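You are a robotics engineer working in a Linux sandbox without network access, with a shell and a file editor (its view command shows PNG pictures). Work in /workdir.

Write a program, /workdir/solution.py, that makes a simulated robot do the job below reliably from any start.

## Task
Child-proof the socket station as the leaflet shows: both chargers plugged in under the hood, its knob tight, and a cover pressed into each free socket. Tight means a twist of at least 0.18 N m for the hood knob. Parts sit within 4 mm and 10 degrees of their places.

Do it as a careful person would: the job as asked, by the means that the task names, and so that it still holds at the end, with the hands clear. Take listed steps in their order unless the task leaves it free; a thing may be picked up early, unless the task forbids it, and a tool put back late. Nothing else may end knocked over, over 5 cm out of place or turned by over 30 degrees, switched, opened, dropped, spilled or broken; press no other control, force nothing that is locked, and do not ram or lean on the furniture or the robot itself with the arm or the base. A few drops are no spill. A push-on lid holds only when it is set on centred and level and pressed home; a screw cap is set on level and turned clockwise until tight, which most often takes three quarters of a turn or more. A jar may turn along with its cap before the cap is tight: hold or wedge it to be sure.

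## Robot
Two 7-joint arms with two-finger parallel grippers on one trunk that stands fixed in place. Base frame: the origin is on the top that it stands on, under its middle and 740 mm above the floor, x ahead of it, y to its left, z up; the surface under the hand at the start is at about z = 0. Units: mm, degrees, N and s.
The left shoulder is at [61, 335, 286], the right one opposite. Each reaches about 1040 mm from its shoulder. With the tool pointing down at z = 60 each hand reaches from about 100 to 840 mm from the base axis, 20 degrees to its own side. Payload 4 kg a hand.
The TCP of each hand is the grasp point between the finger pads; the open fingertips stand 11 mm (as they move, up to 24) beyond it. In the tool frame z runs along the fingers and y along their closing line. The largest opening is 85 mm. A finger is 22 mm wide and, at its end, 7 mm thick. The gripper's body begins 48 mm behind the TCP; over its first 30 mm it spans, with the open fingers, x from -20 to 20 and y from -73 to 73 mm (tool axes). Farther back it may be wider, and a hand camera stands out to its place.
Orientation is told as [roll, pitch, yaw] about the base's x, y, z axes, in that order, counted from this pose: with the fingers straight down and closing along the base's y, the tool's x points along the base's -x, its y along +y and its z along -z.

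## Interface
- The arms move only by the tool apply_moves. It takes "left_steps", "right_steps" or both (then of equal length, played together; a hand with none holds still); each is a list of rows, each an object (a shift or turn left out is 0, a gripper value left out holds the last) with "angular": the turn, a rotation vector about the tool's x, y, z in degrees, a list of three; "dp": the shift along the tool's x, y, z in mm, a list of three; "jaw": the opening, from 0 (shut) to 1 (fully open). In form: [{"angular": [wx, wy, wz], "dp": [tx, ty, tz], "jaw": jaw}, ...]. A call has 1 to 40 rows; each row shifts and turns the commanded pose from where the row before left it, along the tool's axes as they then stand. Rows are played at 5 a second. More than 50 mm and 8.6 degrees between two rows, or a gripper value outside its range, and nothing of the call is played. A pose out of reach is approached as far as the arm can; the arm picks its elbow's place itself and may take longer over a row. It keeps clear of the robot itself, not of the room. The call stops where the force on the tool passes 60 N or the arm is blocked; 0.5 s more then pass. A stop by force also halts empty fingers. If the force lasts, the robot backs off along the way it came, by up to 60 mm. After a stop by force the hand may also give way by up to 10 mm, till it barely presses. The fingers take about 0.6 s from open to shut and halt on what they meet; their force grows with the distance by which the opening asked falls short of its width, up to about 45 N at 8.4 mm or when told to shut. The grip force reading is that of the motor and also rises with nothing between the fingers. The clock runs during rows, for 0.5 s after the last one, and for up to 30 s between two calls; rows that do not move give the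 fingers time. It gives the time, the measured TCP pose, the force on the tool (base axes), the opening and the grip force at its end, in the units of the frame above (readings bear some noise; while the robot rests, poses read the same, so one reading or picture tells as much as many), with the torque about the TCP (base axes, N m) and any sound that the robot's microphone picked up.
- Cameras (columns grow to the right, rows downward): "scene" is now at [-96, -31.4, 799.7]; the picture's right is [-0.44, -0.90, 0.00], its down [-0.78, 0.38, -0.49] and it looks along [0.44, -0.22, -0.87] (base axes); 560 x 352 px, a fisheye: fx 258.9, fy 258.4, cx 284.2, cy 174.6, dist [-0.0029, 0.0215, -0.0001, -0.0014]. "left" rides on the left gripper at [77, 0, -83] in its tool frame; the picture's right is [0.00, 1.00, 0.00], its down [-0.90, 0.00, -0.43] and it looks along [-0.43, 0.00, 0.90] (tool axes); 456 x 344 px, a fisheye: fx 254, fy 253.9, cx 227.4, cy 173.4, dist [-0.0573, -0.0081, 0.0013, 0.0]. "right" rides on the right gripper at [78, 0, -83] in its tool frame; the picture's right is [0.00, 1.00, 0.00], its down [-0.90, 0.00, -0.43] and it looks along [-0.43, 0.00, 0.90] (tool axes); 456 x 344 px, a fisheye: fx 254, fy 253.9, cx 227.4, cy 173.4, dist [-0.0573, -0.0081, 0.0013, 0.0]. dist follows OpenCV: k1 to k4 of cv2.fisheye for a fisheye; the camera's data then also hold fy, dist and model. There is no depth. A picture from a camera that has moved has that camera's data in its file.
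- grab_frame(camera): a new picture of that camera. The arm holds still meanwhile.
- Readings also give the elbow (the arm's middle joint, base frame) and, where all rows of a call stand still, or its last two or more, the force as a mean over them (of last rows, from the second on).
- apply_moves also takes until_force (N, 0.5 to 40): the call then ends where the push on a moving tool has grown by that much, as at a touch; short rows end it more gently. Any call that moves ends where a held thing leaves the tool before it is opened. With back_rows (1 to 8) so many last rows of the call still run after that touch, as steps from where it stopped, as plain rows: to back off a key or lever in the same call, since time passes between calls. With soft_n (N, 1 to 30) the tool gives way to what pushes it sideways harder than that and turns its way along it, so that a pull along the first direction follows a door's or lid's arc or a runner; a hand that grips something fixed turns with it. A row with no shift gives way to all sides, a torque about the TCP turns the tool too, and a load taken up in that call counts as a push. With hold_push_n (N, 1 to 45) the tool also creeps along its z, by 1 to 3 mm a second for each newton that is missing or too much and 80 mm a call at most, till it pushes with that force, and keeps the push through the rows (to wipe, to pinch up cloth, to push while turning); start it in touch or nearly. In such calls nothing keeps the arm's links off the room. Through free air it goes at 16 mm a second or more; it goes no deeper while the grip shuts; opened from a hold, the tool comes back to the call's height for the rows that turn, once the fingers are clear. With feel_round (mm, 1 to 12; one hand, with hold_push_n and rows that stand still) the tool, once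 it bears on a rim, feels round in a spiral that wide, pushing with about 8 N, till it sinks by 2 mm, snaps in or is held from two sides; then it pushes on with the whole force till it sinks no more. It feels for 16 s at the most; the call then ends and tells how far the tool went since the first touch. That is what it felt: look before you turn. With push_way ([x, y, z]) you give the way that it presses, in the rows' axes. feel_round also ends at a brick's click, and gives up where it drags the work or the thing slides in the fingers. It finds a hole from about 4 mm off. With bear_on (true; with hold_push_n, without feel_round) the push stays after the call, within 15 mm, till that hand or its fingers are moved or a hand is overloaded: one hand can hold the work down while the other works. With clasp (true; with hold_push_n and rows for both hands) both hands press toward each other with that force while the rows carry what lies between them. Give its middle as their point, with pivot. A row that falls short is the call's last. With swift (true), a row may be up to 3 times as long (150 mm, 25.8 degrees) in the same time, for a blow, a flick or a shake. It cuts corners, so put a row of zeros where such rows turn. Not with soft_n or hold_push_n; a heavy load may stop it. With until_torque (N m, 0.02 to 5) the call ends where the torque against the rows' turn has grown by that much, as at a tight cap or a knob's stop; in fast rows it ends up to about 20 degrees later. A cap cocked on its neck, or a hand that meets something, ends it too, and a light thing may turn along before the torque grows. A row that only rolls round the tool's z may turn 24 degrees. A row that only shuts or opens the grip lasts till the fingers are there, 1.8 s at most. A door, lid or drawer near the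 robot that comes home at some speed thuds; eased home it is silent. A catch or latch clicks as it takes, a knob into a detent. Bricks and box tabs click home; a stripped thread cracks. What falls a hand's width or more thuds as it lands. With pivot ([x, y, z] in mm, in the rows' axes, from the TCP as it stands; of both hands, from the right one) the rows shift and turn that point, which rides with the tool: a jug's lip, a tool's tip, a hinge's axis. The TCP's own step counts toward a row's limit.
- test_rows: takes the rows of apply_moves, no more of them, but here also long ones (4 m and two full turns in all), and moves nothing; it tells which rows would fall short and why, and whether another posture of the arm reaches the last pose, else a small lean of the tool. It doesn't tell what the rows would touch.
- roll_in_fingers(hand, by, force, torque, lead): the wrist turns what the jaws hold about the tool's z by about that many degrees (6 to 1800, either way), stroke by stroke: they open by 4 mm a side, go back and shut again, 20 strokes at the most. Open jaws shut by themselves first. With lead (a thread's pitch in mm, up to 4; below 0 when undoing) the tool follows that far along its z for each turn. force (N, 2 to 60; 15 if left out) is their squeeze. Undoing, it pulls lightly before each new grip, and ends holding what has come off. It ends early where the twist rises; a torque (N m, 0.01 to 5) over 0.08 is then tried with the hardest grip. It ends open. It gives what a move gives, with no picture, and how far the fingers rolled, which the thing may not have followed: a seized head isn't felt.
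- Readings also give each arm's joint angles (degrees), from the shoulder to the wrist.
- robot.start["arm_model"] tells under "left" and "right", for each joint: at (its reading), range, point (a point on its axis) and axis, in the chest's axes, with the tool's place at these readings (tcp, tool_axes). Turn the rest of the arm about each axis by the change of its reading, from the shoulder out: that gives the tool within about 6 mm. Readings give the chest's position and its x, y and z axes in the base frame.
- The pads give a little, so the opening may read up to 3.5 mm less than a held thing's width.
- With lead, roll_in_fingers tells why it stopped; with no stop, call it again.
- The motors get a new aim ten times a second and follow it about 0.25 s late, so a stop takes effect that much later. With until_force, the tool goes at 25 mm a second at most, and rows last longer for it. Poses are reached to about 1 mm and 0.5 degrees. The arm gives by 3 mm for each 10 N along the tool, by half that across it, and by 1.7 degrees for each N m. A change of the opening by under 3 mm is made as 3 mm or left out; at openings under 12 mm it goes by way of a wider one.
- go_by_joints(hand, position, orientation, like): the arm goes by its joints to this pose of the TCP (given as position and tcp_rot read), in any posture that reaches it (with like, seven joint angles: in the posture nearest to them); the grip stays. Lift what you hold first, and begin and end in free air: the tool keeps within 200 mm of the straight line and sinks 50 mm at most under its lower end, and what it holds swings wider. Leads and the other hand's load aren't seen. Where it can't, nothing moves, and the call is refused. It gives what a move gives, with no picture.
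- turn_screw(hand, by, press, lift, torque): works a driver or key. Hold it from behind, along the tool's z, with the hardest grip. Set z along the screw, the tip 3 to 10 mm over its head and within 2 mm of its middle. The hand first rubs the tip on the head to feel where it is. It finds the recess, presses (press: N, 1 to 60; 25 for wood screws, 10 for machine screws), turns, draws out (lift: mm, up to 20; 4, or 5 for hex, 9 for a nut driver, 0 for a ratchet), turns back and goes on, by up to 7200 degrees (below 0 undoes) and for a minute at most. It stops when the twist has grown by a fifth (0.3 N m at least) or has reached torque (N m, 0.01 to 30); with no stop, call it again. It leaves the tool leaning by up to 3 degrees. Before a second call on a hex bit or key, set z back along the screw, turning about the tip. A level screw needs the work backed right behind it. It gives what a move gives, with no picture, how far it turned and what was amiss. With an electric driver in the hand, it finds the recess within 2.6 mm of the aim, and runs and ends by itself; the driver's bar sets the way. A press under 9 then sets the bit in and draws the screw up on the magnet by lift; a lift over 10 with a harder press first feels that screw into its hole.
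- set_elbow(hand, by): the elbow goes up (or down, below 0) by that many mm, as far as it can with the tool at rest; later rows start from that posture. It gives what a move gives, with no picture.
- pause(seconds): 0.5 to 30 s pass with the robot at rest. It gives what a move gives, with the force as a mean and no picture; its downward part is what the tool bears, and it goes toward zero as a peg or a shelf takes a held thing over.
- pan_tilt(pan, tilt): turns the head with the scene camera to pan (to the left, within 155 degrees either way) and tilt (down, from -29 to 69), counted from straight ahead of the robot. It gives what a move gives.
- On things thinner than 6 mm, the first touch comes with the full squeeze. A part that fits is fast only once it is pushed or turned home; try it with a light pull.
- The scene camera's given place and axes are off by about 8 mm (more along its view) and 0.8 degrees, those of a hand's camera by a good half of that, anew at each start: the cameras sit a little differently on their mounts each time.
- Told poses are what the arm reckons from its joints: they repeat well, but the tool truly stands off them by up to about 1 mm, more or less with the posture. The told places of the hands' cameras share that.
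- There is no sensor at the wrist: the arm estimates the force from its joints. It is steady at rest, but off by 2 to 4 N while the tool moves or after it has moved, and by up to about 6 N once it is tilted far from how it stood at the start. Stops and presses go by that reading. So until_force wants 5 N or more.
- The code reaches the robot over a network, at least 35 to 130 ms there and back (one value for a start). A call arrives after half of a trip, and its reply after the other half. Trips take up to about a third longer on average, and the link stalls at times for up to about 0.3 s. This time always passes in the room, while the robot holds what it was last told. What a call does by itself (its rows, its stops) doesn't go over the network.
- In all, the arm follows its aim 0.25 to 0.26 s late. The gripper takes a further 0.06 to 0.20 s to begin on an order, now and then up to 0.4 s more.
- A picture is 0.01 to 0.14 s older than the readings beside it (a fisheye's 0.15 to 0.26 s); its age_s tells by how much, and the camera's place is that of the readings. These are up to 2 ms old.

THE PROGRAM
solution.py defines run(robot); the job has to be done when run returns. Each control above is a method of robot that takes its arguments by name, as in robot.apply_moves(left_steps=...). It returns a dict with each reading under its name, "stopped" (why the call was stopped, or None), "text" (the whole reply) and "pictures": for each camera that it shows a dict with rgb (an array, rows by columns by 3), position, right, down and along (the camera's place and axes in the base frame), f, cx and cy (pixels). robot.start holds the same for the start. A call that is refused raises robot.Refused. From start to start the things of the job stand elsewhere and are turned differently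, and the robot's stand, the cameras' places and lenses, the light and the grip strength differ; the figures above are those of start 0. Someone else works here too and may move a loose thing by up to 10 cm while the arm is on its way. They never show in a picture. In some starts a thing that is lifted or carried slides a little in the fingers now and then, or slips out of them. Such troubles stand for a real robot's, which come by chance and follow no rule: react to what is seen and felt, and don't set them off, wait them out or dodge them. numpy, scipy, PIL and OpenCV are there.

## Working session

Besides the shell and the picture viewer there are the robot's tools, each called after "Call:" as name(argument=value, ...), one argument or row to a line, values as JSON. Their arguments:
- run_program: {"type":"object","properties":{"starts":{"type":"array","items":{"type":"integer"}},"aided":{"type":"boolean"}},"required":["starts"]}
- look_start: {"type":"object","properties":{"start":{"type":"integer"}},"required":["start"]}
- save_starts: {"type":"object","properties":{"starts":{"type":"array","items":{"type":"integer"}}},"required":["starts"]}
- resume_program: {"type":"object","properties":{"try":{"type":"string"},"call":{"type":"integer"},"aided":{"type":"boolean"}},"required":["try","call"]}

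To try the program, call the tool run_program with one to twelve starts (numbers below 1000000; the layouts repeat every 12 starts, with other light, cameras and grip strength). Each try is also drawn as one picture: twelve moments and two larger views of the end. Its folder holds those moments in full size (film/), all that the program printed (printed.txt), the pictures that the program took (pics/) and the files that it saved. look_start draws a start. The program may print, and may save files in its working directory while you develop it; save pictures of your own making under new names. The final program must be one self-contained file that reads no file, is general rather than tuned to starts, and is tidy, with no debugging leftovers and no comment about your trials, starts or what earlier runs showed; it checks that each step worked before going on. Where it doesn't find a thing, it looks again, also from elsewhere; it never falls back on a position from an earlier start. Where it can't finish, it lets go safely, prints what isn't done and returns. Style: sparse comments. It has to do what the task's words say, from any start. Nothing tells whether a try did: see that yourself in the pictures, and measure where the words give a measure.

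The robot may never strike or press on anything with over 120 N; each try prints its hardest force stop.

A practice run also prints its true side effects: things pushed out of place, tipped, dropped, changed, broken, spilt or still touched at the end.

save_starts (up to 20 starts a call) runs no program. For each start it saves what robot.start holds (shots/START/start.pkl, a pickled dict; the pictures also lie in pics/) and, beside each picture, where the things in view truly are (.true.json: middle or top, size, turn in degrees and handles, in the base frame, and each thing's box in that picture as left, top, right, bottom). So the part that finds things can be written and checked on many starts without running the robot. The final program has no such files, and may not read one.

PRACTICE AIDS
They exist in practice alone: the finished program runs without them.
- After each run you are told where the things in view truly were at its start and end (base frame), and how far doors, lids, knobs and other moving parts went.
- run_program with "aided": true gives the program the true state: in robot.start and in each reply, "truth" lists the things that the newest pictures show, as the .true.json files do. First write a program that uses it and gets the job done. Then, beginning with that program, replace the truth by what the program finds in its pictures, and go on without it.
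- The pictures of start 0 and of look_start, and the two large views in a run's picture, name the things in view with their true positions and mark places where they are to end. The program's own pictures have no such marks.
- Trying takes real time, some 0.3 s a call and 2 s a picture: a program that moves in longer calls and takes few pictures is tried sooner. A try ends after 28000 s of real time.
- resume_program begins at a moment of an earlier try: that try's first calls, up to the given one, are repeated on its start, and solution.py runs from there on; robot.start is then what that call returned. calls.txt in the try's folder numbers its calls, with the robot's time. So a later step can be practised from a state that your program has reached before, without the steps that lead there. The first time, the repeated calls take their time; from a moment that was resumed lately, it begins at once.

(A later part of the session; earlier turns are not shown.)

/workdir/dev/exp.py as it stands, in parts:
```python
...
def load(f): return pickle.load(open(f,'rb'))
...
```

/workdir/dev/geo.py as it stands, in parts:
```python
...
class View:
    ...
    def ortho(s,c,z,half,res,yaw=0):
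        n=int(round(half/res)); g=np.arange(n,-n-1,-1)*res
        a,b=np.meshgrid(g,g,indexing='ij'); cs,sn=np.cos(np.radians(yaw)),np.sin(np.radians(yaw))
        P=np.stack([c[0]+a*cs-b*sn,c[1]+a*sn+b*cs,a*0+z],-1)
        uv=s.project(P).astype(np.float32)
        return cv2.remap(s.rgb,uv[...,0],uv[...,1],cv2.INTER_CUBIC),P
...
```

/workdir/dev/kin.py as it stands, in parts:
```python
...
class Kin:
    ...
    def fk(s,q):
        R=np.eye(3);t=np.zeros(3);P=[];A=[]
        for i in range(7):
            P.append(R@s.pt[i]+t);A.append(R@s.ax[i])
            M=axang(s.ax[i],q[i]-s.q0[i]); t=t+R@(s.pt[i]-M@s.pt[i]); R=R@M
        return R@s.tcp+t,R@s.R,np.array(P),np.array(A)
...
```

```bash
cd /workdir; cat dev/exp.py | tail -80; echo -----; tail -120 solution.py; cat dev/view.py
```

```text
from scipy.spatial.transform import Rotation as Rot
from scipy.optimize import least_squares
class View:
    def __init__(s,pic,fix=np.zeros(6)):
        s.pic=pic; s.rgb=pic['rgb']
        A=np.stack([pic['right'],pic['down'],pic['along']],1).astype(float)
        u,_,vt=np.linalg.svd(A); s.A0=u@vt; s.p0=np.array(pic['position'],float)
        s.f=np.array([pic['f'],pic['fy']]); s.c=np.array([pic['cx'],pic['cy']]); s.k=np.array(pic['dist'])
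        s.set(fix)
    def set(s,fix):
        s.p=s.p0+s.A0@fix[:3]; s.A=s.A0@Rot.from_rotvec(np.radians(fix[3:6])).as_matrix()
        s.fs=1+(fix[6]/100 if len(fix)>6 else 0)
        s.dc=fix[7:9] if len(fix)>7 else 0
        return s
    def project(s,P):
        q=(np.asarray(P,float)-s.p)@s.A
        r=np.hypot(q[...,0],q[...,1])+1e-9; t=np.arctan2(r,q[...,2]); t2=t*t
        d=t*(1+t2*(s.k[0]+t2*(s.k[1]+t2*(s.k[2]+t2*s.k[3]))))
        return q[...,:2]*(d/r)[...,None]*s.f*s.fs+s.c+s.dc
    def ray(s,uv):
        m=(np.asarray(uv,float)-s.c-s.dc)/s.f/s.fs; d=np.linalg.norm(m,axis=-1)+1e-9; t=d.copy()
        for _ in range(12):
            t2=t*t; t=d/(1+t2*(s.k[0]+t2*(s.k[1]+t2*(s.k[2]+t2*s.k[3]))))
        return np.concatenate([m*(np.sin(t)/d)[...,None],np.cos(t)[...,None]],-1)@s.A.T
    def at(s,uv,z):
        r=s.ray(uv); return s.p+r*((z-s.p[2])/r[...,2])[...,None]
    def ortho(s,c,z,half,res,yaw=0):
        n=int(round(half/res)); g=np.arange(n,-n-1,-1)*res
        a,b=np.meshgrid(g,g,indexing='ij'); cs,sn=np.cos(np.radians(yaw)),np.sin(np.radians(yaw))
        P=np.stack([c[0]+a*cs-b*sn,c[1]+a*sn+b*cs,a*0+z],-1)
        uv=s.project(P).astype(np.float32)
        return cv2.remap(s.rgb,uv[...,0],uv[...,1],cv2.INTER_CUBIC),P
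def load(f): return pickle.load(open(f,'rb'))
def triangulate(views,uvs):
    M=np.zeros((3,3));b=np.zeros(3)
    for v,uv in zip(views,uvs):
        r=v.ray(np.array(uv,float)); N=np.eye(3)-np.outer(r,r); M+=N; b+=N@v.p
    return np.linalg.solve(M,b)
def slot_model(half):
    return np.array([[sx*30+d*6.35,sy*half] for sx in(1,-1) for sy in(1,-1) for d in (1,-1)])
def place(b,pts):
    c,s=np.cos(np.radians(b[3])),np.sin(np.radians(b[3]))
    return np.c_[b[0]+c*pts[:,0]-s*pts[:,1],b[1]+s*pts[:,0]+c*pts[:,1],np.full(len(pts),b[2])]
def slots(v,b,half,reach):
    res=0.4; out=[]
    g=np.arange(-12,13)*res; a,c=np.meshgrid(g[2:-2],np.arange(-16,17)*res,indexing='ij')
    T=-cv2.GaussianBlur(((abs(a)<1.1)&(abs(c)<3.75)).astype(np.float32),(0,0),1.8)
    for j,P in enumerate(place(b,slot_model(half))):
        im,G=v.ortho(P,P[2],reach+6.8,res,b[3])
        s=cv2.matchTemplate(im.astype(np.float32).mean(2),T,cv2.TM_CCOEFF_NORMED)
        n=int(reach/res); s[:s.shape[0]//2-n]=0; s[s.shape[0]//2+n+1:]=0
        i,k=np.unravel_index(s.argmax(),s.shape)
        if s[i,k]<0.8 or not(0<i<s.shape[0]-1 and 0<k<s.shape[1]-1): continue
        di=(s[i+1,k]-s[i-1,k])/(2*(2*s[i,k]-s[i+1,k]-s[i-1,k])); dk=(s[i,k+1]-s[i,k-1])/(2*(2*s[i,k]-s[i,k+1]-s[i,k-1]))
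        i+=T.shape[0]//2;k+=T.shape[1]//2
        out.append((j,v.project(G[i,k]+di*(G[i+1,k]-G[i,k])+dk*(G[i,k+1]-G[i,k]))))
    return out
def calibrate(vs,b,half):
    x=np.r_[np.zeros(6),b]
    for reach in (6,2):
        ob=[(v,j,uv) for v in vs for j,uv in slots(v.set(x[:6]),x[6:],half,reach)]
        def res(x):
            X=place(x[6:],slot_model(half))
            for v in vs: v.set(x[:6])
            return np.concatenate([v.project(X[j])-uv for v,j,uv in ob]+[[(x[8]-34)*0.5],x[:3]/30,x[3:6]/3])
        r=least_squares(res,x,loss='soft_l1',f_scale=0.4); x=r.x
        print('cal',len(ob),x,np.sqrt((r.fun**2).mean()))
    return x[:6],x[6:]
np.set_printoptions(precision=2,suppress=True,linewidth=170)
class X(Bot):
    def jgo(b,h,p,e,j3=0):
        q,err=Kin(b.r.start,h).ik(np.array(p,float),rpy(*e),j3)
        b.last=b.r.go_by_joints(hand=h,position=list(p),orientation=list(e),like=q.tolist()); b.cmd[h]=(np.array(p,float),rpy(*e))
    def mv(b,h,p,R=None,**kw):
        R=b.cmd[h][1] if R is None else R
        t=b.r.test_rows(**{h+'_steps':b.rows(*b.cmd[h],np.array(p,float),R)})
        if 'every row' not in t['text']: print(p,t['text']); raise SystemExit
        b.move(h,p,R,**kw)
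    def p2(b,tag,h='right'):
        r=b.last; print(tag,r['time'],r[h+'_position'],r[h+'_tcp_rot'],'F',r[h+'_contact_force'],'M',r[h+'_moment'],'w',r[h+'_width'],[l[:200] for l in r['text'].split('\n') if not any(l.startswith(k) for k in('left_','right_','left joints','right joints','time','chest','head','stopped in'))])
-----
                J=np.vstack([np.cross(A,t-P).T,300*A.T])
                q=q+np.degrees(J.T@np.linalg.solve(J@J.T+25*np.eye(6),err))
            out.append((q,P))
        return out
import numpy as np, cv2, pickle
from scipy.spatial.transform import Rotation as Rot
from scipy.optimize import least_squares
class View:
    def __init__(s,pic,fix=np.zeros(6)):
        s.pic=pic; s.rgb=pic['rgb']
        A=np.stack([pic['right'],pic['down'],pic['along']],1).astype(float)
        u,_,vt=np.linalg.svd(A); s.A0=u@vt; s.p0=np.array(pic['position'],float)
        s.f=np.array([pic['f'],pic['fy']]); s.c=np.array([pic['cx'],pic['cy']]); s.k=np.array(pic['dist'])
        s.set(fix)
    def set(s,fix):
        s.p=s.p0+s.A0@fix[:3]; s.A=s.A0@Rot.from_rotvec(np.radians(fix[3:6])).as_matrix()
        s.fs=1+(fix[6]/100 if len(fix)>6 else 0)
        s.dc=fix[7:9] if len(fix)>7 else 0
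        return s
    def project(s,P):
        q=(np.asarray(P,float)-s.p)@s.A
        r=np.hypot(q[...,0],q[...,1])+1e-9; t=np.arctan2(r,q[...,2]); t2=t*t
        d=t*(1+t2*(s.k[0]+t2*(s.k[1]+t2*(s.k[2]+t2*s.k[3]))))
        return q[...,:2]*(d/r)[...,None]*s.f*s.fs+s.c+s.dc
    def ray(s,uv):
        m=(np.asarray(uv,float)-s.c-s.dc)/s.f/s.fs; d=np.linalg.norm(m,axis=-1)+1e-9; t=d.copy()
        for _ in range(12):
            t2=t*t; t=d/(1+t2*(s.k[0]+t2*(s.k[1]+t2*(s.k[2]+t2*s.k[3]))))
        return np.concatenate([m*(np.sin(t)/d)[...,None],np.cos(t)[...,None]],-1)@s.A.T
    def at(s,uv,z):
        r=s.ray(uv); return s.p+r*((z-s.p[2])/r[...,2])[...,None]
    def ortho(s,c,z,half,res,yaw=0):
        n=int(round(half/res)); g=np.arange(n,-n-1,-1)*res
        a,b=np.meshgrid(g,g,indexing='ij'); cs,sn=np.cos(np.radians(yaw)),np.sin(np.radians(yaw))
        P=np.stack([c[0]+a*cs-b*sn,c[1]+a*sn+b*cs,a*0+z],-1)
        uv=s.project(P).astype(np.float32)
        return cv2.remap(s.rgb,uv[...,0],uv[...,1],cv2.INTER_CUBIC),P
def load(f): return pickle.load(open(f,'rb'))
def triangulate(views,uvs):
    M=np.zeros((3,3));b=np.zeros(3)
    for v,uv in zip(views,uvs):
        r=v.ray(np.array(uv,float)); N=np.eye(3)-np.outer(r,r); M+=N; b+=N@v.p
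    return np.linalg.solve(M,b)
def slot_model(half):
    return np.array([[sx*30+d*6.35,sy*half] for sx in(1,-1) for sy in(1,-1) for d in (1,-1)])
def place(b,pts):
    c,s=np.cos(np.radians(b[3])),np.sin(np.radians(b[3]))
    return np.c_[b[0]+c*pts[:,0]-s*pts[:,1],b[1]+s*pts[:,0]+c*pts[:,1],np.full(len(pts),b[2])]
def slots(v,b,half,reach):
    res=0.4; out=[]
    g=np.arange(-12,13)*res; a,c=np.meshgrid(g[2:-2],np.arange(-16,17)*res,indexing='ij')
    T=-cv2.GaussianBlur(((abs(a)<1.1)&(abs(c)<3.75)).astype(np.float32),(0,0),1.8)
    for j,P in enumerate(place(b,slot_model(half))):
        im,G=v.ortho(P,P[2],reach+6.8,res,b[3])
        s=cv2.matchTemplate(im.astype(np.float32).mean(2),T,cv2.TM_CCOEFF_NORMED)
        n=int(reach/res); s[:s.shape[0]//2-n]=0; s[s.shape[0]//2+n+1:]=0
        i,k=np.unravel_index(s.argmax(),s.shape)
        if s[i,k]<0.8 or not(0<i<s.shape[0]-1 and 0<k<s.shape[1]-1): continue
        di=(s[i+1,k]-s[i-1,k])/(2*(2*s[i,k]-s[i+1,k]-s[i-1,k])); dk=(s[i,k+1]-s[i,k-1])/(2*(2*s[i,k]-s[i,k+1]-s[i,k-1]))
        i+=T.shape[0]//2;k+=T.shape[1]//2
        out.append((j,v.project(G[i,k]+di*(G[i+1,k]-G[i,k])+dk*(G[i,k+1]-G[i,k]))))
    return out
def calibrate(vs,b,half):
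    x=np.r_[np.zeros(6),b]
    for reach in (6,2):
        ob=[(v,j,uv) for v in vs for j,uv in slots(v.set(x[:6]),x[6:],half,reach)]
        def res(x):
            X=place(x[6:],slot_model(half))
            for v in vs: v.set(x[:6])
            return np.concatenate([v.project(X[j])-uv for v,j,uv in ob]+[[(x[8]-34)*0.5],x[:3]/30,x[3:6]/3])
        r=least_squares(res,x,loss='soft_l1',f_scale=0.4); x=r.x
        print('cal',len(ob),x,np.sqrt((r.fun**2).mean()))
    return x[:6],x[6:]
np.set_printoptions(precision=2,suppress=True,linewidth=170)
class X(Bot):
    def jgo(b,h,p,e,j3=0):
        q,err=Kin(b.r.start,h).ik(np.array(p,float),rpy(*e),j3)
        b.last=b.r.go_by_joints(hand=h,position=list(p),orientation=list(e),like=q.tolist()); b.cmd[h]=(np.array(p,float),rpy(*e))
    def mv(b,h,p,R=None,**kw):
        R=b.cmd[h][1] if R is None else R
        t=b.r.test_rows(**{h+'_steps':b.rows(*b.cmd[h],np.array(p,float),R)})
        if 'every row' not in t['text']: print(p,t['text']); raise SystemExit
        b.move(h,p,R,**kw)
    def p2(b,tag,h='right'):
        r=b.last; print(tag,r['time'],r[h+'_position'],r[h+'_tcp_rot'],'F',r[h+'_contact_force'],'M',r[h+'_moment'],'w',r[h+'_width'],[l[:200] for l in r['text'].split('\n') if not any(l.startswith(k) for k in('left_','right_','left joints','right joints','time','chest','head','stopped in'))])
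def run(robot):
    b=X(robot); h='right'
    b.jgo('left',[430,420,500],[0,0,180])
    b.jgo('right',[350,-100,300],[0,0,0])
    blk=np.array([269.7,88.5,34,0])
    b.mv(h,[270,150,170],rpy(0,0,-90))
    for p,sx in (([342.3,211.8,58],30),([286.6,217.6,58],-30)):
        R=rpy(0,0,-96)
        b.mv(h,[p[0],p[1],160],R,jaw=43/85); b.shot(h,f'ch{sx}_a'); b.mv(h,p,R,step=20); b.p2('down'); b.shot(h,f'ch{sx}_b'); b.jaw(h,0); b.p2('grip'); b.mv(h,[p[0],p[1],160],R,step=20); b.shot(h,f'ch{sx}_c')
        S=place(blk,np.array([[sx,34.]]))[0]
        R=rpy(0,0,0)
        b.mv(h,[S[0],S[1],160],R)
        b.mv(h,[S[0],S[1],90],R,step=15); b.shot(h,f'ch{sx}_d')
        b.move(h,[S[0],S[1],78],R,step=2,until_force=8); b.p2('touch')
        b.last=robot.apply_moves(right_steps=[{}]*20,hold_push_n=45); b.p2('push'); b.cmd[h]=b.pose(h)
        b.jaw(h,46); b.p2('open'); b.mv(h,[S[0],S[1],160],R,step=20); b.p2('up'); b.shot(h,f'ch{sx}_e')
    S=place(blk,np.array([[0,34.]]))[0]
    b.mv(h,[S[0],S[1],140],R,jaw=0); b.move(h,[S[0],S[1],105],R,step=1,until_force=6); b.p2('stud')
    b.mv(h,[S[0],S[1],180],R)
    b.mv(h,[430,-420,500],rpy(0,0,-90))
    h='left'; p=[379,328,50]; R=rpy(0,0,175)
    b.mv(h,[p[0],p[1],150],R,jaw=70/85); b.mv(h,p,R,step=20); b.jaw(h,0); b.mv(h,[p[0],p[1],170],R,step=20); b.shot(h,'hood_a')
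    R=rpy(0,0,180); b.mv(h,[S[0],S[1],170],R); b.shot(h,'hood_b');b.mv(h,[S[0],S[1],110],R,step=10); b.p2('hood',h); b.shot(h,'hood_c')
    b.move(h,[S[0],S[1],78],R,step=2,until_force=8); b.p2('hood',h); b.shot(h,'hood_d'); b.jaw(h,70)
    b.mv(h,[S[0],S[1],170],R); b.shot(h,'hood_e'); b.mv(h,[430,420,500],R)
    h='right'; R=rpy(0,0,-90)
    b.mv(h,[300,50,200],R); p=[289,311,28]
    b.mv(h,[p[0],p[1],150],rpy(0,0,0),jaw=44/85); b.mv(h,p,step=20); b.jaw(h,0); b.mv(h,[p[0],p[1],160],step=20)
    b.mv(h,[S[0],S[1],160],rpy(0,0,0)); b.mv(h,[S[0],S[1],135],step=10); b.shot(h,'knob_a')
    b.move(h,[S[0],S[1],110],step=1,until_force=6); b.p2('knob'); b.shot(h,'knob_b')
    for i in range(8):
        b.last=robot.roll_in_fingers(hand=h,by=360,force=20,torque=0.3,lead=1.0); b.p2('roll'); b.shot(h,f'knob_r{i}')
        t=robot.grab_frame(camera=h)['truth']; print([x for x in t if 'knob' in x['name']])
        if 'tight' in b.last['text'] or 'twist' in b.last['text']: break
    b.cmd[h]=b.pose(h); b.mv(h,b.cmd[h][0]+[0,0,80])
import sys,pickle,cv2,numpy as np
out=sys.argv[1]; sc=float(sys.argv[2]); cols=int(sys.argv[3]); rot=int(sys.argv[4])
ims=[]
for f in sys.argv[5:]:
    im=pickle.load(open(f,'rb'))['pic']['rgb'][...,::-1] if f.endswith('pkl') else cv2.imread(f)
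    if rot: im=im[::-1,::-1]
    im=cv2.resize(np.ascontiguousarray(im),None,fx=sc,fy=sc,interpolation=cv2.INTER_CUBIC)
    cv2.putText(im,f.split('/')[-1],(5,15),0,0.5,(0,255,255),1)
    ims.append(im)
H=max(i.shape[0] for i in ims);W=max(i.shape[1] for i in ims)
ims=[np.pad(i,((0,H-i.shape[0]),(0,W-i.shape[1]),(0,0))) for i in ims]
while len(ims)%cols: ims.append(ims[0]*0)
cv2.imwrite(out,np.vstack([np.hstack(ims[i:i+cols]) for i in range(0,len(ims),cols)]))
```

View /workdir/start0/pics/000_scene.png

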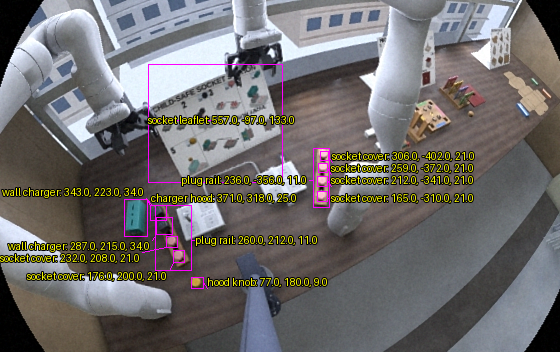

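View /workdir/dev/sheet0.png

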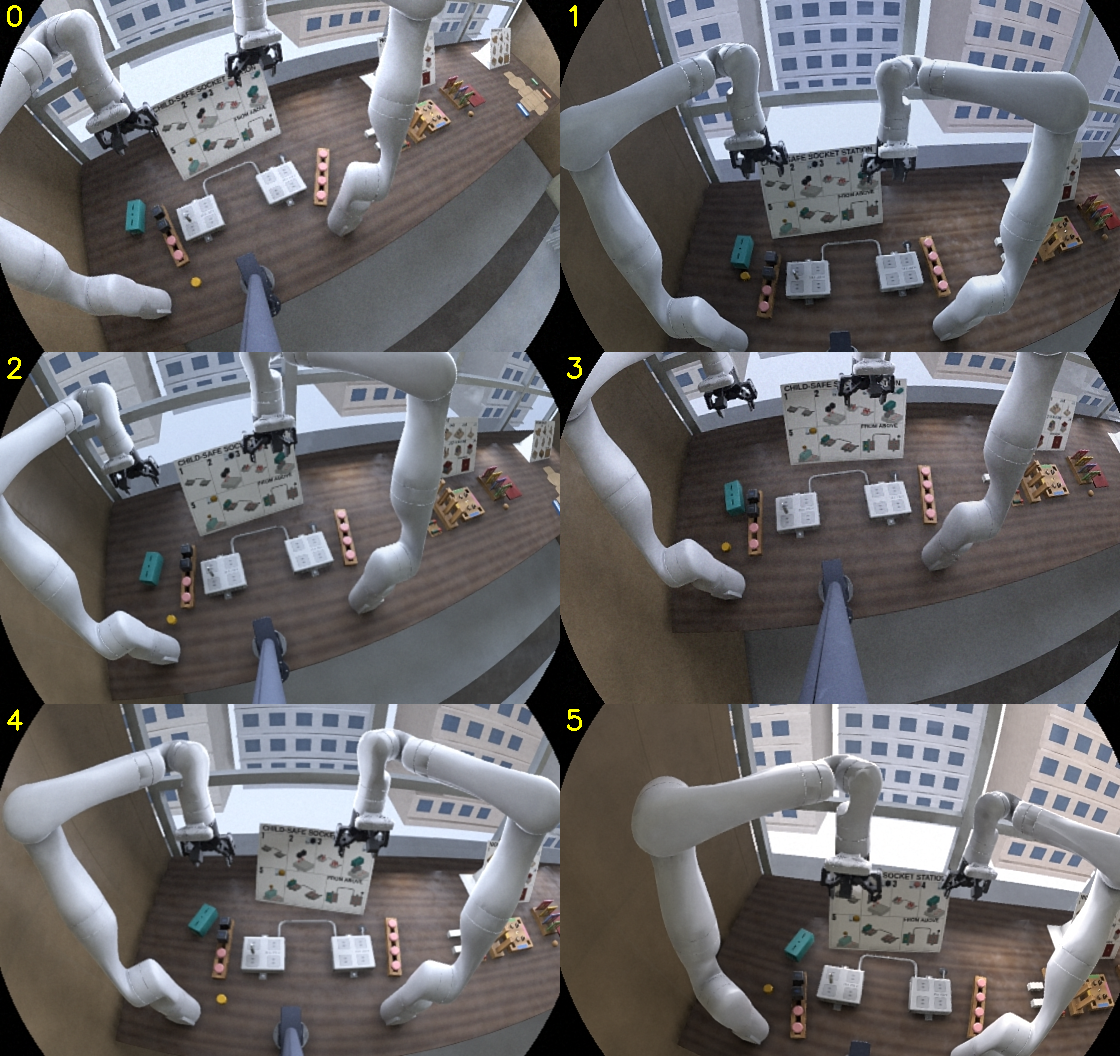

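```bash
cd /workdir; ls shots/1 shots/1/pics; python3 -c "
import json
for t in json.load(open('shots/1/pics/000_scene.true.json')) if isinstance(json.load(open('shots/1/pics/000_scene.true.json')),list) else [json.load(open('shots/1/pics/000_scene.true.json'))]: print(t)
" | cut -c1-400; ls runs/010_start1 runs/009_start1 runs/007_start1 runs/004_start1
```

```text
shots/1:
pics
start.pkl

shots/1/pics:
000_left.json
000_left.png
000_left.true.json
000_right.json
000_right.png
000_right.true.json
000_scene.json
000_scene.png
000_scene.true.json
{'time_s': 0.0, 'things': [{'name': 'charger hood', 'centre': [379.0, 328.0, 25.0], 'size': [54.0, 112.0, 50.0], 'yaw': -95.0, 'tilt': 0, 'foot_top_z': [0.0, 50.0], 'box': [168, 235, 196, 270]}, {'name': 'wall charger', 'centre': [342.0, 212.0, 34.0], 'size': [36.0, 34.0, 53.0], 'yaw': -96.0, 'tilt': 0, 'foot_top_z': [7.0, 60.0], 'box': [204, 252, 219, 265]}, {'name': 'wall charger', 'centre': [28
runs/004_start1:
calls.txt
film
film.png
left0.pkl
left1.pkl
left2.pkl
left3.pkl
left4.pkl
left5.pkl
left6.pkl
left7.pkl
left8.pkl
left9.pkl
pics
printed.txt
right0.pkl
right1.pkl
right2.pkl
right3.pkl
right4.pkl
right5.pkl
right6.pkl
right7.pkl
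right8.pkl
right9.pkl
solution.py

runs/007_start1:
calls.txt
charger_0.pkl
charger_1.pkl
charger_2.pkl
charger_3.pkl
charger_4.pkl
charger_5.pkl
cover_0.pkl
cover_1.pkl
cover_2.pkl
cover_3.pkl
cover_4.pkl
cover_5.pkl
film
film.png
hood_0.pkl
hood_1.pkl
hood_2.pkl
hood_3.pkl
hood_4.pkl
knob_0.pkl
knob_1.pkl
knob_2.pkl
knob_3.pkl
knob_4.pkl
knob_5.pkl
pics
printed.txt
solution.py

runs/009_start1:
cal0.pkl
cal135.pkl
cal178.pkl
cal45.pkl
cal90.pkl
calls.txt
film
film.png
in0.pkl
in1.pkl
in2.pkl
pics
printed.txt
solution.py

runs/010_start1:
calls.txt
ch-30_a.pkl
ch-30_b.pkl
ch-30_c.pkl
ch-30_d.pkl
ch-30_e.pkl
ch30_a.pkl
ch30_b.pkl
ch30_c.pkl
ch30_d.pkl
ch30_e.pkl
film
film.png
hood_a.pkl
hood_b.pkl
hood_c.pkl
hood_d.pkl
hood_e.pkl
knob_a.pkl
knob_b.pkl
knob_r0.pkl
knob_r1.pkl
knob_r2.pkl
knob_r3.pkl
knob_r4.pkl
knob_r5.pkl
pics
printed.txt
solution.py
```

View /workdir/dev/sheet1.png

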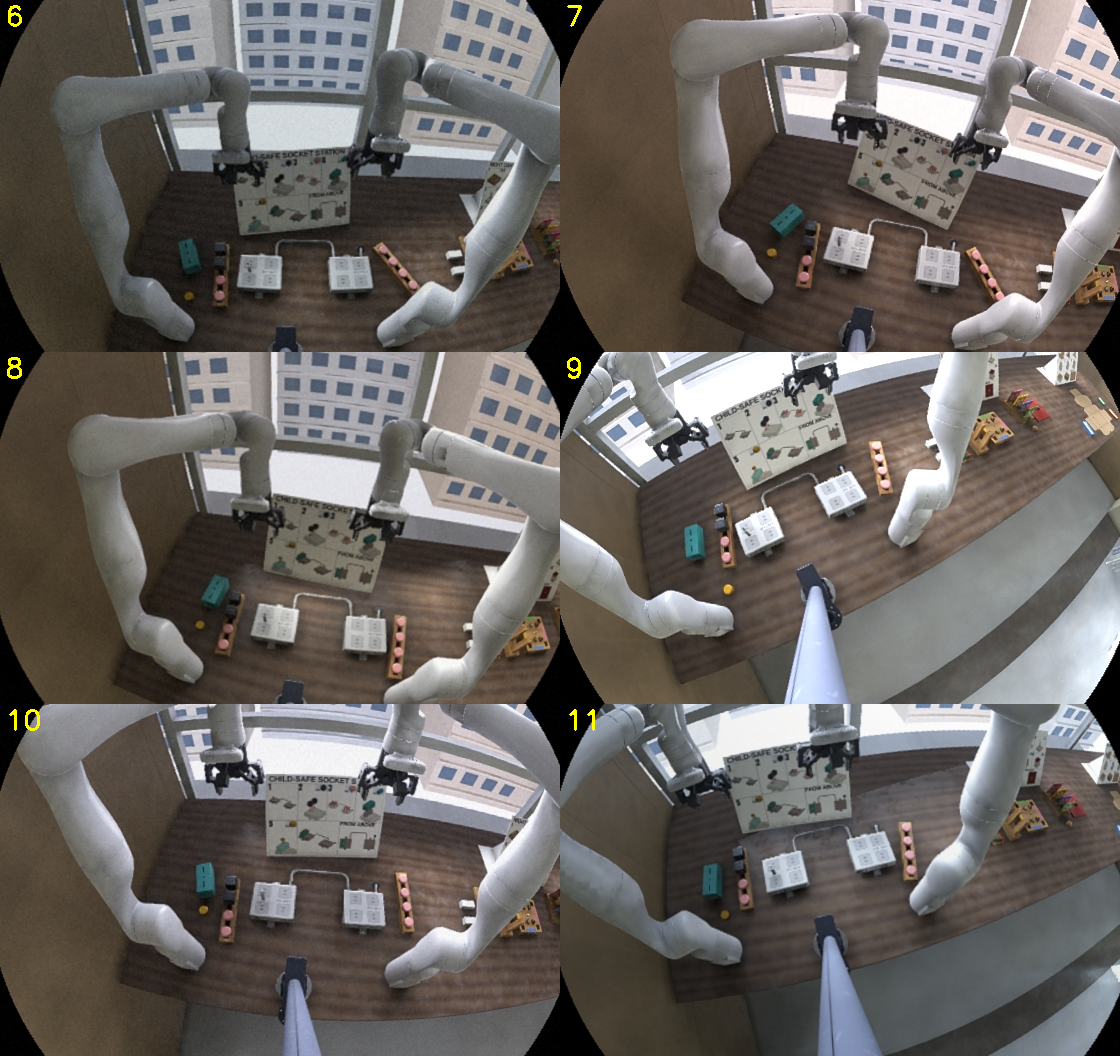

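```bash
cd /workdir; R=runs/010_start1; python3 dev/view.py dev/v1.png 1 3 1 $R/ch30_a.pkl $R/ch30_b.pkl $R/ch30_c.pkl $R/ch30_d.pkl $R/ch-30_e.pkl $R/hood_a.pkl $R/hood_c.pkl $R/knob_a.pkl runs/009_start1/in0.pkl runs/007_start1/cover_0.pkl runs/007_start1/cover_1.pkl runs/009_start1/cal90.pkl
python3 - <<'E'
import json
for s in range(12):
    T=json.load(open(f'shots/{s}/pics/000_scene.true.json'))['things']
    print(s,'; '.join(f"{t['name'].split()[-1][:5]} {int(t['centre'][0])},{int(t['centre'][1])}@{int(t['yaw'])}" for t in T if 'centre' in t))
print([t for t in T if 'centre' not in t])
E
```

```text
0 hood 371,318@-106; charg 343,223@-82; charg 287,215@-82; cover 232,208@-82; cover 176,200@-82; cover 306,-402@-123; cover 259,-372@-123; cover 212,-341@-123; cover 165,-310@-123; knob 77,180@156; leafl 557,-97@-85; rail 260,212@-82; rail 236,-356@-123
1 hood 379,328@-95; charg 342,212@-96; charg 287,218@-96; cover 231,223@-96; cover 175,229@-96; cover 358,-336@-88; cover 302,-338@-88; cover 246,-340@-88; cover 191,-342@-88; knob 289,311@172; leafl 561,24@-85; rail 274,-339@-88; rail 259,221@-96
2 hood 353,350@-108; charg 382,201@-99; charg 326,209@-99; cover 271,218@-99; cover 216,227@-99; cover 378,-379@-102; cover 323,-367@-102; cover 269,-356@-102; cover 214,-344@-102; knob 157,296@157; leafl 565,-48@-85; rail 299,214@-99; rail 296,-362@-102
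3 hood 361,313@-81; charg 346,234@-92; charg 290,236@-92; cover 234,238@-92; cover 178,239@-92; cover 362,-376@-101; cover 307,-366@-101; cover 252,-355@-101; cover 197,-344@-101; knob 187,346@143; leafl 558,-114@-94; rail 262,237@-92; rail 280,-360@-101
4 hood 395,321@-115; charg 377,231@-91; charg 321,232@-91; cover 265,233@-91; cover 209,233@-91; cover 376,-378@-98; cover 320,-370@-98; cover 265,-363@-98; cover 210,-355@-98; knob 109,217@-152; leafl 566,-88@-100; rail 293,232@-91; rail 293,-367@-98
5 hood 395,266@-108; charg 260,230@-77; charg 205,218@-77; cover 151,205@-77; cover 96,193@-77; cover 323,-401@-100; cover 268,-391@-100; cover 213,-381@-100; cover 158,-371@-100; knob 207,329@170; leafl 534,-36@-84; rail 241,-386@-100; rail 178,212@-77
6 hood 310,345@-65; charg 342,231@-84; charg 286,225@-84; cover 231,218@-84; cover 175,212@-84; cover 355,-343@-60; cover 307,-371@-60; cover 258,-399@-60; cover 210,-427@-60; knob 165,319@171; leafl 555,-14@-81; rail 258,222@-84; rail 282,-385@-60
7 hood 313,322@-115; charg 301,227@-80; charg 246,218@-80; cover 191,208@-80; cover 136,199@-80; cover 330,-341@-56; cover 283,-372@-56; cover 236,-403@-56; cover 190,-434@-56; knob 186,333@145; leafl 578,-64@-106; rail 260,-388@-56; rail 219,213@-80
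8 hood 346,322@-98; charg 329,241@-89; charg 273,239@-89; cover 217,238@-89; cover 161,236@-89; cover 323,-339@-98; cover 268,-331@-98; cover 212,-324@-98; cover 157,-316@-98; knob 212,340@164; leafl 565,-39@-95; rail 245,238@-89; rail 240,-327@-98
9 hood 343,327@-101; charg 399,190@-102; charg 344,202@-102; cover 290,213@-102; cover 235,225@-102; cover 386,-421@-110; cover 334,-401@-110; cover 281,-382@-110; cover 229,-362@-110; knob 139,263@-172; leafl 559,-126@-88; rail 317,207@-102; rail 307,-391@-110
10 hood 323,338@-73; charg 315,238@-85; charg 259,233@-85; cover 204,229@-85; cover 148,225@-85; cover 397,-366@-89; cover 341,-367@-89; cover 285,-368@-89; cover 229,-368@-89; knob 216,321@176; leafl 576,-62@-85; rail 232,231@-85; rail 313,-367@-89
11 hood 305,355@-96; charg 376,238@-91; charg 320,239@-91; cover 264,239@-91; cover 208,240@-91; cover 328,-365@-105; cover 274,-350@-105; cover 220,-335@-105; cover 166,-320@-105; knob 178,324@155; rail 292,239@-91; leafl 556,9@-96; rail 247,-342@-105
[]
```

View /workdir/dev/v1.png

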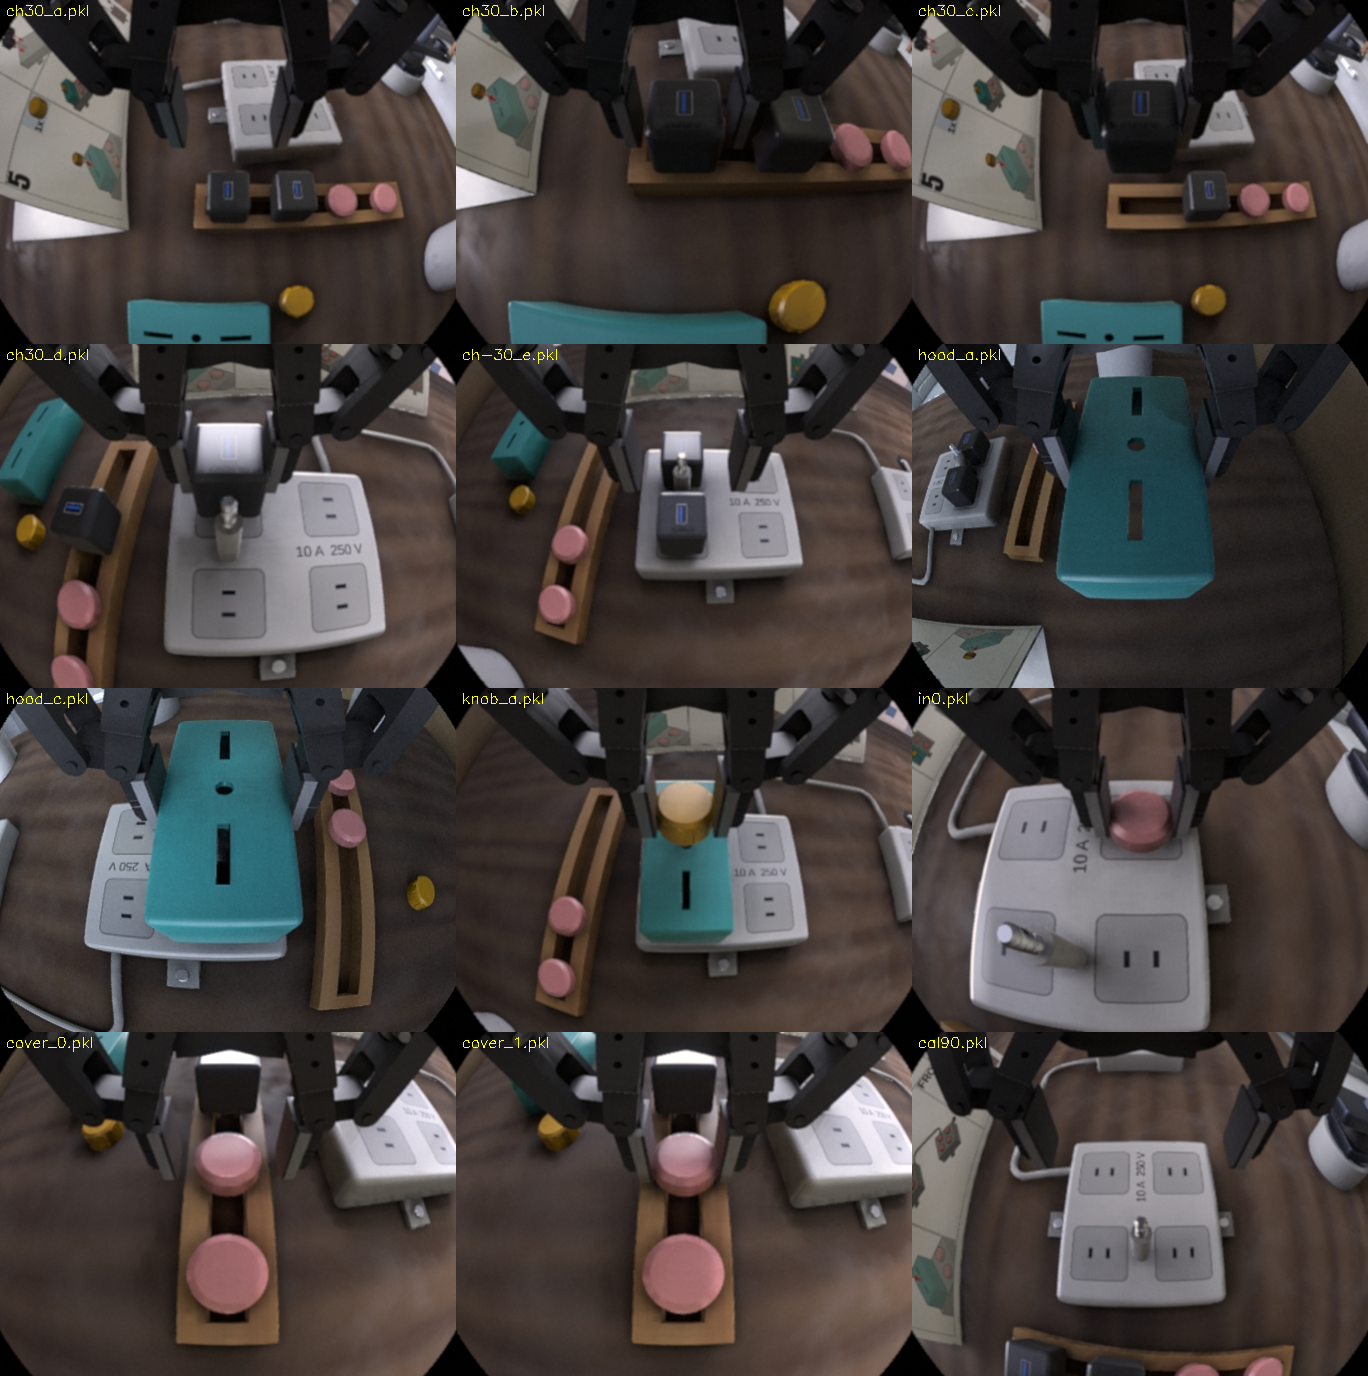

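```bash
cd /workdir; cat > dev/c1.py <<'E'
import sys; sys.path.insert(0,'dev')
from geo import *
import json
np.set_printoptions(precision=2,suppress=True,linewidth=200)
S={}
ims=[]
for s in range(32):
    st=load(f'shots/{s}/start.pkl')
    for cam in ('scene','left','right'):
        v=View(st['pictures'][cam]); T=json.load(open(f'shots/{s}/pics/000_{cam}.true.json'))['things']
        rgb=v.rgb; hsv=cv2.cvtColor(rgb.astype(np.float32)/255,cv2.COLOR_RGB2HSV)
        for t in T:
            k=t['name'].split()[-1]
            if k not in('cover','knob','hood'): continue
            l,tp,r,b=t['box']; l=max(l-4,0);tp=max(tp-4,0)
            h=hsv[tp:b+4,l:r+4].reshape(-1,3)
            if len(h)<50: continue
            if k=='cover': m=((h[:,0]>300)|(h[:,0]<15))&(h[:,1]>.15); sc=h[:,2]*m
            elif k=='knob': m=(h[:,0]>25)&(h[:,0]<70); sc=h[:,2]*h[:,1]*m
            else: m=(h[:,0]>130)&(h[:,0]<210); sc=h[:,2]*h[:,1]*m
            i=np.argsort(-sc)[:max(8,len(h)//14)]
            if m[i].mean()<.9: continue
            x=h[i].copy(); x[:,0]=(x[:,0]+60)%360-60
            S.setdefault((k,cam=='scene'),[]).append(np.median(x,0))
    v=View(st['pictures']['scene'])
    if s<12:
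        im,P=v.ortho([320,0],0,640,4); ims.append(im[60:-50])
for k,x in S.items(): print(k,len(x),np.percentile(x,[0,5,50,95,100],axis=0).T)
cv2.imwrite('dev/v1.png',np.vstack([np.hstack(ims[i:i+4]) for i in (0,4,8)])[...,::-1])
st=load('shots/1/start.pkl'); print(st['arm_model']['left']['range'], st['pictures']['scene'].keys(), [k for k in st])
from kin import Kin
for h in('left','right'):
    K=Kin(st,h); t,M,P,A=K.fk(np.zeros(7)); print(t,M,P,A,sep='\n')
for s in range(12):
    st=load(f'shots/{s}/start.pkl'); print(np.array(st['pictures']['scene']['position']),st['head pan, tilt'],st['left_position'],st['right_position'],st['left_elbow'],st['left_joint angles'][2],st['right_joint angles'][2],Kin(st,'left').fk(np.zeros(7))[2][1])
E
python3 dev/c1.py
```

```text
Traceback (most recent call last):
  File "/workdir/dev/c1.py", line 15, in <module>
    l,tp,r,b=t['box']; l=max(l-4,0);tp=max(tp-4,0)
             ~^^^^^^^
KeyError: 'box'
```

View /workdir/dev/v1.png

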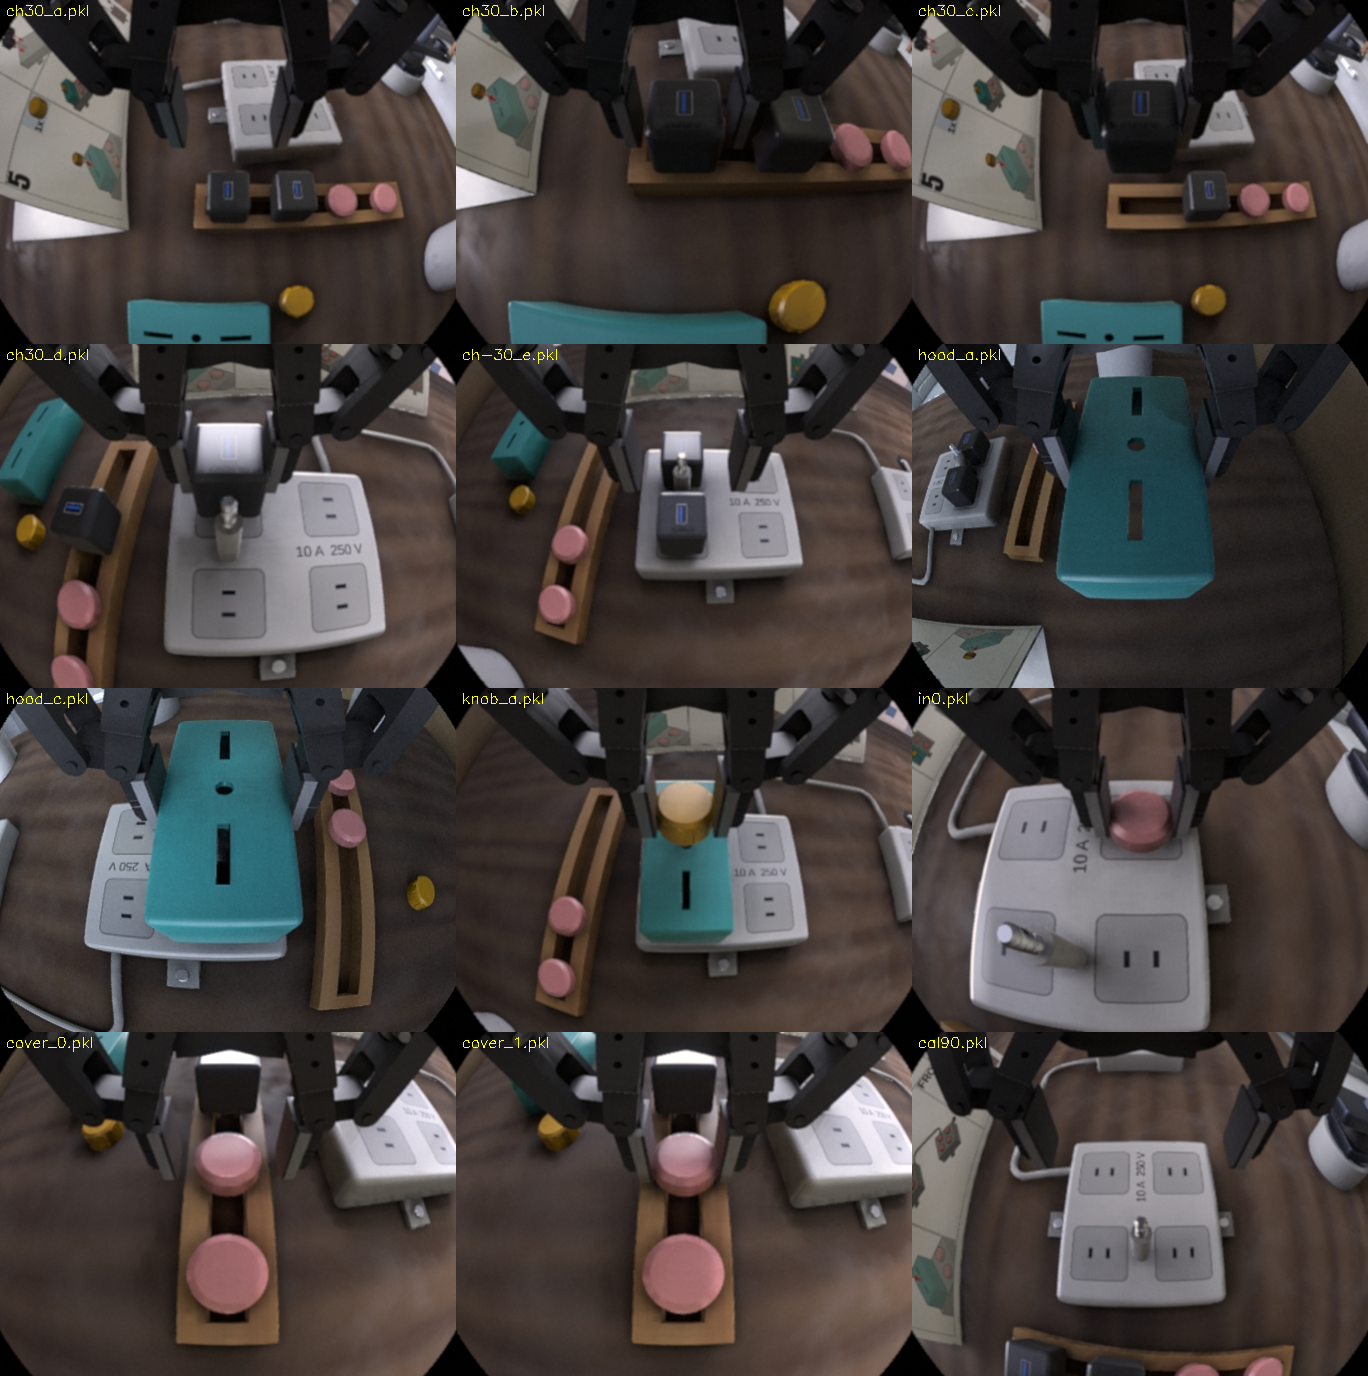

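```bash
cd /workdir; sed -i "s/if k not in('cover','knob','hood'): continue/if k not in('cover','knob','hood') or 'box' not in t: continue/" dev/c1.py; python3 dev/c1.py
```

```text
('hood', True) 32 [[178.65 181.32 187.35 191.36 192.  ]
 [  0.45   0.47   0.54   0.59   0.61]
 [  0.28   0.32   0.48   0.59   0.6 ]]
('cover', True) 192 [[-26.89 -21.99  -8.68   2.73   6.79]
 [  0.16   0.18   0.25   0.31   0.34]
 [  0.44   0.57   0.86   1.     1.  ]]
('knob', True) 32 [[37.86 39.54 41.95 44.83 44.9 ]
 [ 0.66  0.67  0.72  0.76  0.77]
 [ 0.36  0.38  0.54  0.79  0.88]]
('hood', False) 58 [[176.33 178.66 185.49 189.89 191.43]
 [  0.13   0.5    0.58   0.62   0.66]
 [  0.17   0.26   0.46   0.53   0.6 ]]
('cover', False) 301 [[-30.67 -19.03  -4.85  13.33  15.  ]
 [  0.16   0.17   0.26   0.67   1.  ]
 [  0.     0.02   0.78   1.     1.  ]]
('knob', False) 44 [[26.09 27.3  39.55 44.31 48.79]
 [ 0.1   0.19  0.7   0.82  0.84]
 [ 0.09  0.18  0.45  0.61  0.64]]
[[-175.0, 175.0], [-126.0, 126.0], [-175.0, 175.0], [2.0, 145.0], [-175.0, 175.0], [-117.0, 117.0], [-175.0, 175.0]] dict_keys(['position', 'right', 'down', 'along', 'f', 'cx', 'cy', 'fy', 'dist', 'model', 'age_s', 'rgb']) ['stopped', 'text', 'time', 'left_position', 'left_tcp_rot', 'left_contact_force', 'left_moment', 'left_width', 'left_gripper_force', 'left_joint angles', 'left_elbow', 'right_position', 'right_tcp_rot', 'right_contact_force', 'right_moment', 'right_width', 'right_gripper_force', 'right_joint angles', 'right_elbow', 'chest position', 'chest axes', 'head pan, tilt', 'pictures', 'arm_model']
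[  59.96  328.67 1330.48]
[[-1. -0.  0.]
 [ 0. -1. -0.]
 [ 0. -0.  1.]]
[[  59.93  330.18  157.5 ]
 [  59.9   335.59  285.8 ]
 [  59.94  341.89  496.26]
 [  59.91  335.48  706.61]
 [  59.92  329.09  915.01]
 [  59.95  328.95 1020.98]
 [  59.97  328.74 1188.38]]
[[ 0.  0. -1.]
 [ 0.  1.  0.]
 [ 0. -0.  1.]
 [ 0.  1.  0.]
 [-0. -0.  1.]
 [ 0.  1.  0.]
 [ 0. -0.  1.]]
[  59.74 -328.5  1330.46]
[[-1. -0. -0.]
 [ 0. -1.  0.]
 [-0.  0.  1.]]
[[  59.67 -329.82  157.5 ]
 [  59.7  -335.18  285.8 ]
 [  59.63 -341.56  496.25]
 [  59.66 -335.18  706.59]
 [  59.62 -328.82  914.98]
 [  59.61 -328.62 1020.96]
 [  59.72 -328.45 1188.46]]
[[ 0.  0.  1.]
 [ 0.  1.  0.]
 [ 0. -0. -1.]
 [ 0.  1. -0.]
 [ 0. -0. -1.]
 [ 0.  1. -0.]
 [ 0. -0. -1.]]
[-96.  -31.4 799.7] [-26.2, 60.4] [352.6, 130.2, 371.6] [410.8, -206.1, 379.1] [107.9, 327.0, 704.1] -26.3 -74.6 [ 60.09 335.37 285.8 ]
[-71.3  -7.1 821.8] [-4.6, 44.7] [428.6, 167.8, 355.5] [429.6, -163.8, 300.8] [181.9, 362.0, 687.0] -48.7 -45.6 [ 59.9  335.59 285.8 ]
[-87.6 -20.4 803.6] [-15.8, 57.4] [479.8, 255.0, 300.7] [439.7, -134.1, 331.8] [206.9, 397.2, 673.8] -47.1 -40.8 [ 59.92 335.39 285.7 ]
[-100.    -9.1  790.9] [-8.7, 68.1] [498.3, 216.7, 295.7] [436.2, -147.7, 311.0] [242.9, 393.0, 660.0] -49.6 -39.3 [ 60.26 335.29 285.8 ]
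[-75.1   1.3 815.6] [0.9, 48.8] [404.6, 219.0, 322.9] [421.6, -184.3, 339.1] [161.0, 411.0, 686.0] -69.4 -60.5 [ 60.02 335.53 285.7 ]
[-71.   16.1 824.4] [10.3, 43.1] [367.2, 80.5, 352.3] [485.7, -244.4, 284.6] [143.0, 298.1, 697.0] -17.8 -68.0 [ 60.15 335.29 285.8 ]
[-70.9   3.  822.2] [1.9, 44.5] [437.0, 143.8, 277.9] [407.0, -214.9, 351.5] [218.0, 350.9, 675.1] -44.7 -73.9 [ 60.01 335.4  285.7 ]
[-79.1  21.  813.7] [14.6, 50.1] [445.5, 112.4, 323.0] [497.2, -220.9, 281.2] [213.9, 319.9, 677.9] -34.4 -59.9 [ 60.02 335.33 285.8 ]
[-72.5  14.8 821.4] [9.6, 45.0] [429.6, 161.4, 285.7] [432.9, -154.7, 311.1] [191.0, 343.8, 685.9] -37.5 -44.0 [ 60.02 335.31 285.7 ]
[-107.2  -27.8  790.2] [-27.7, 68.8] [433.7, 154.4, 311.9] [412.4, -203.4, 342.0] [189.1, 340.9, 686.1] -37.3 -62.9 [ 60.09 335.3  285.9 ]
[-88.5   6.7 800.2] [5.3, 60.0] [417.8, 192.0, 354.6] [422.4, -182.0, 366.1] [143.9, 343.1, 698.1] -32.3 -49.3 [ 60.37 335.39 285.7 ]
[-101.7  -15.5  790.7] [-14.9, 68.3] [402.1, 224.1, 304.5] [363.5, -98.7, 349.3] [129.0, 356.0, 700.1] -38.4 -19.3 [ 59.91 335.29 285.8 ]
```

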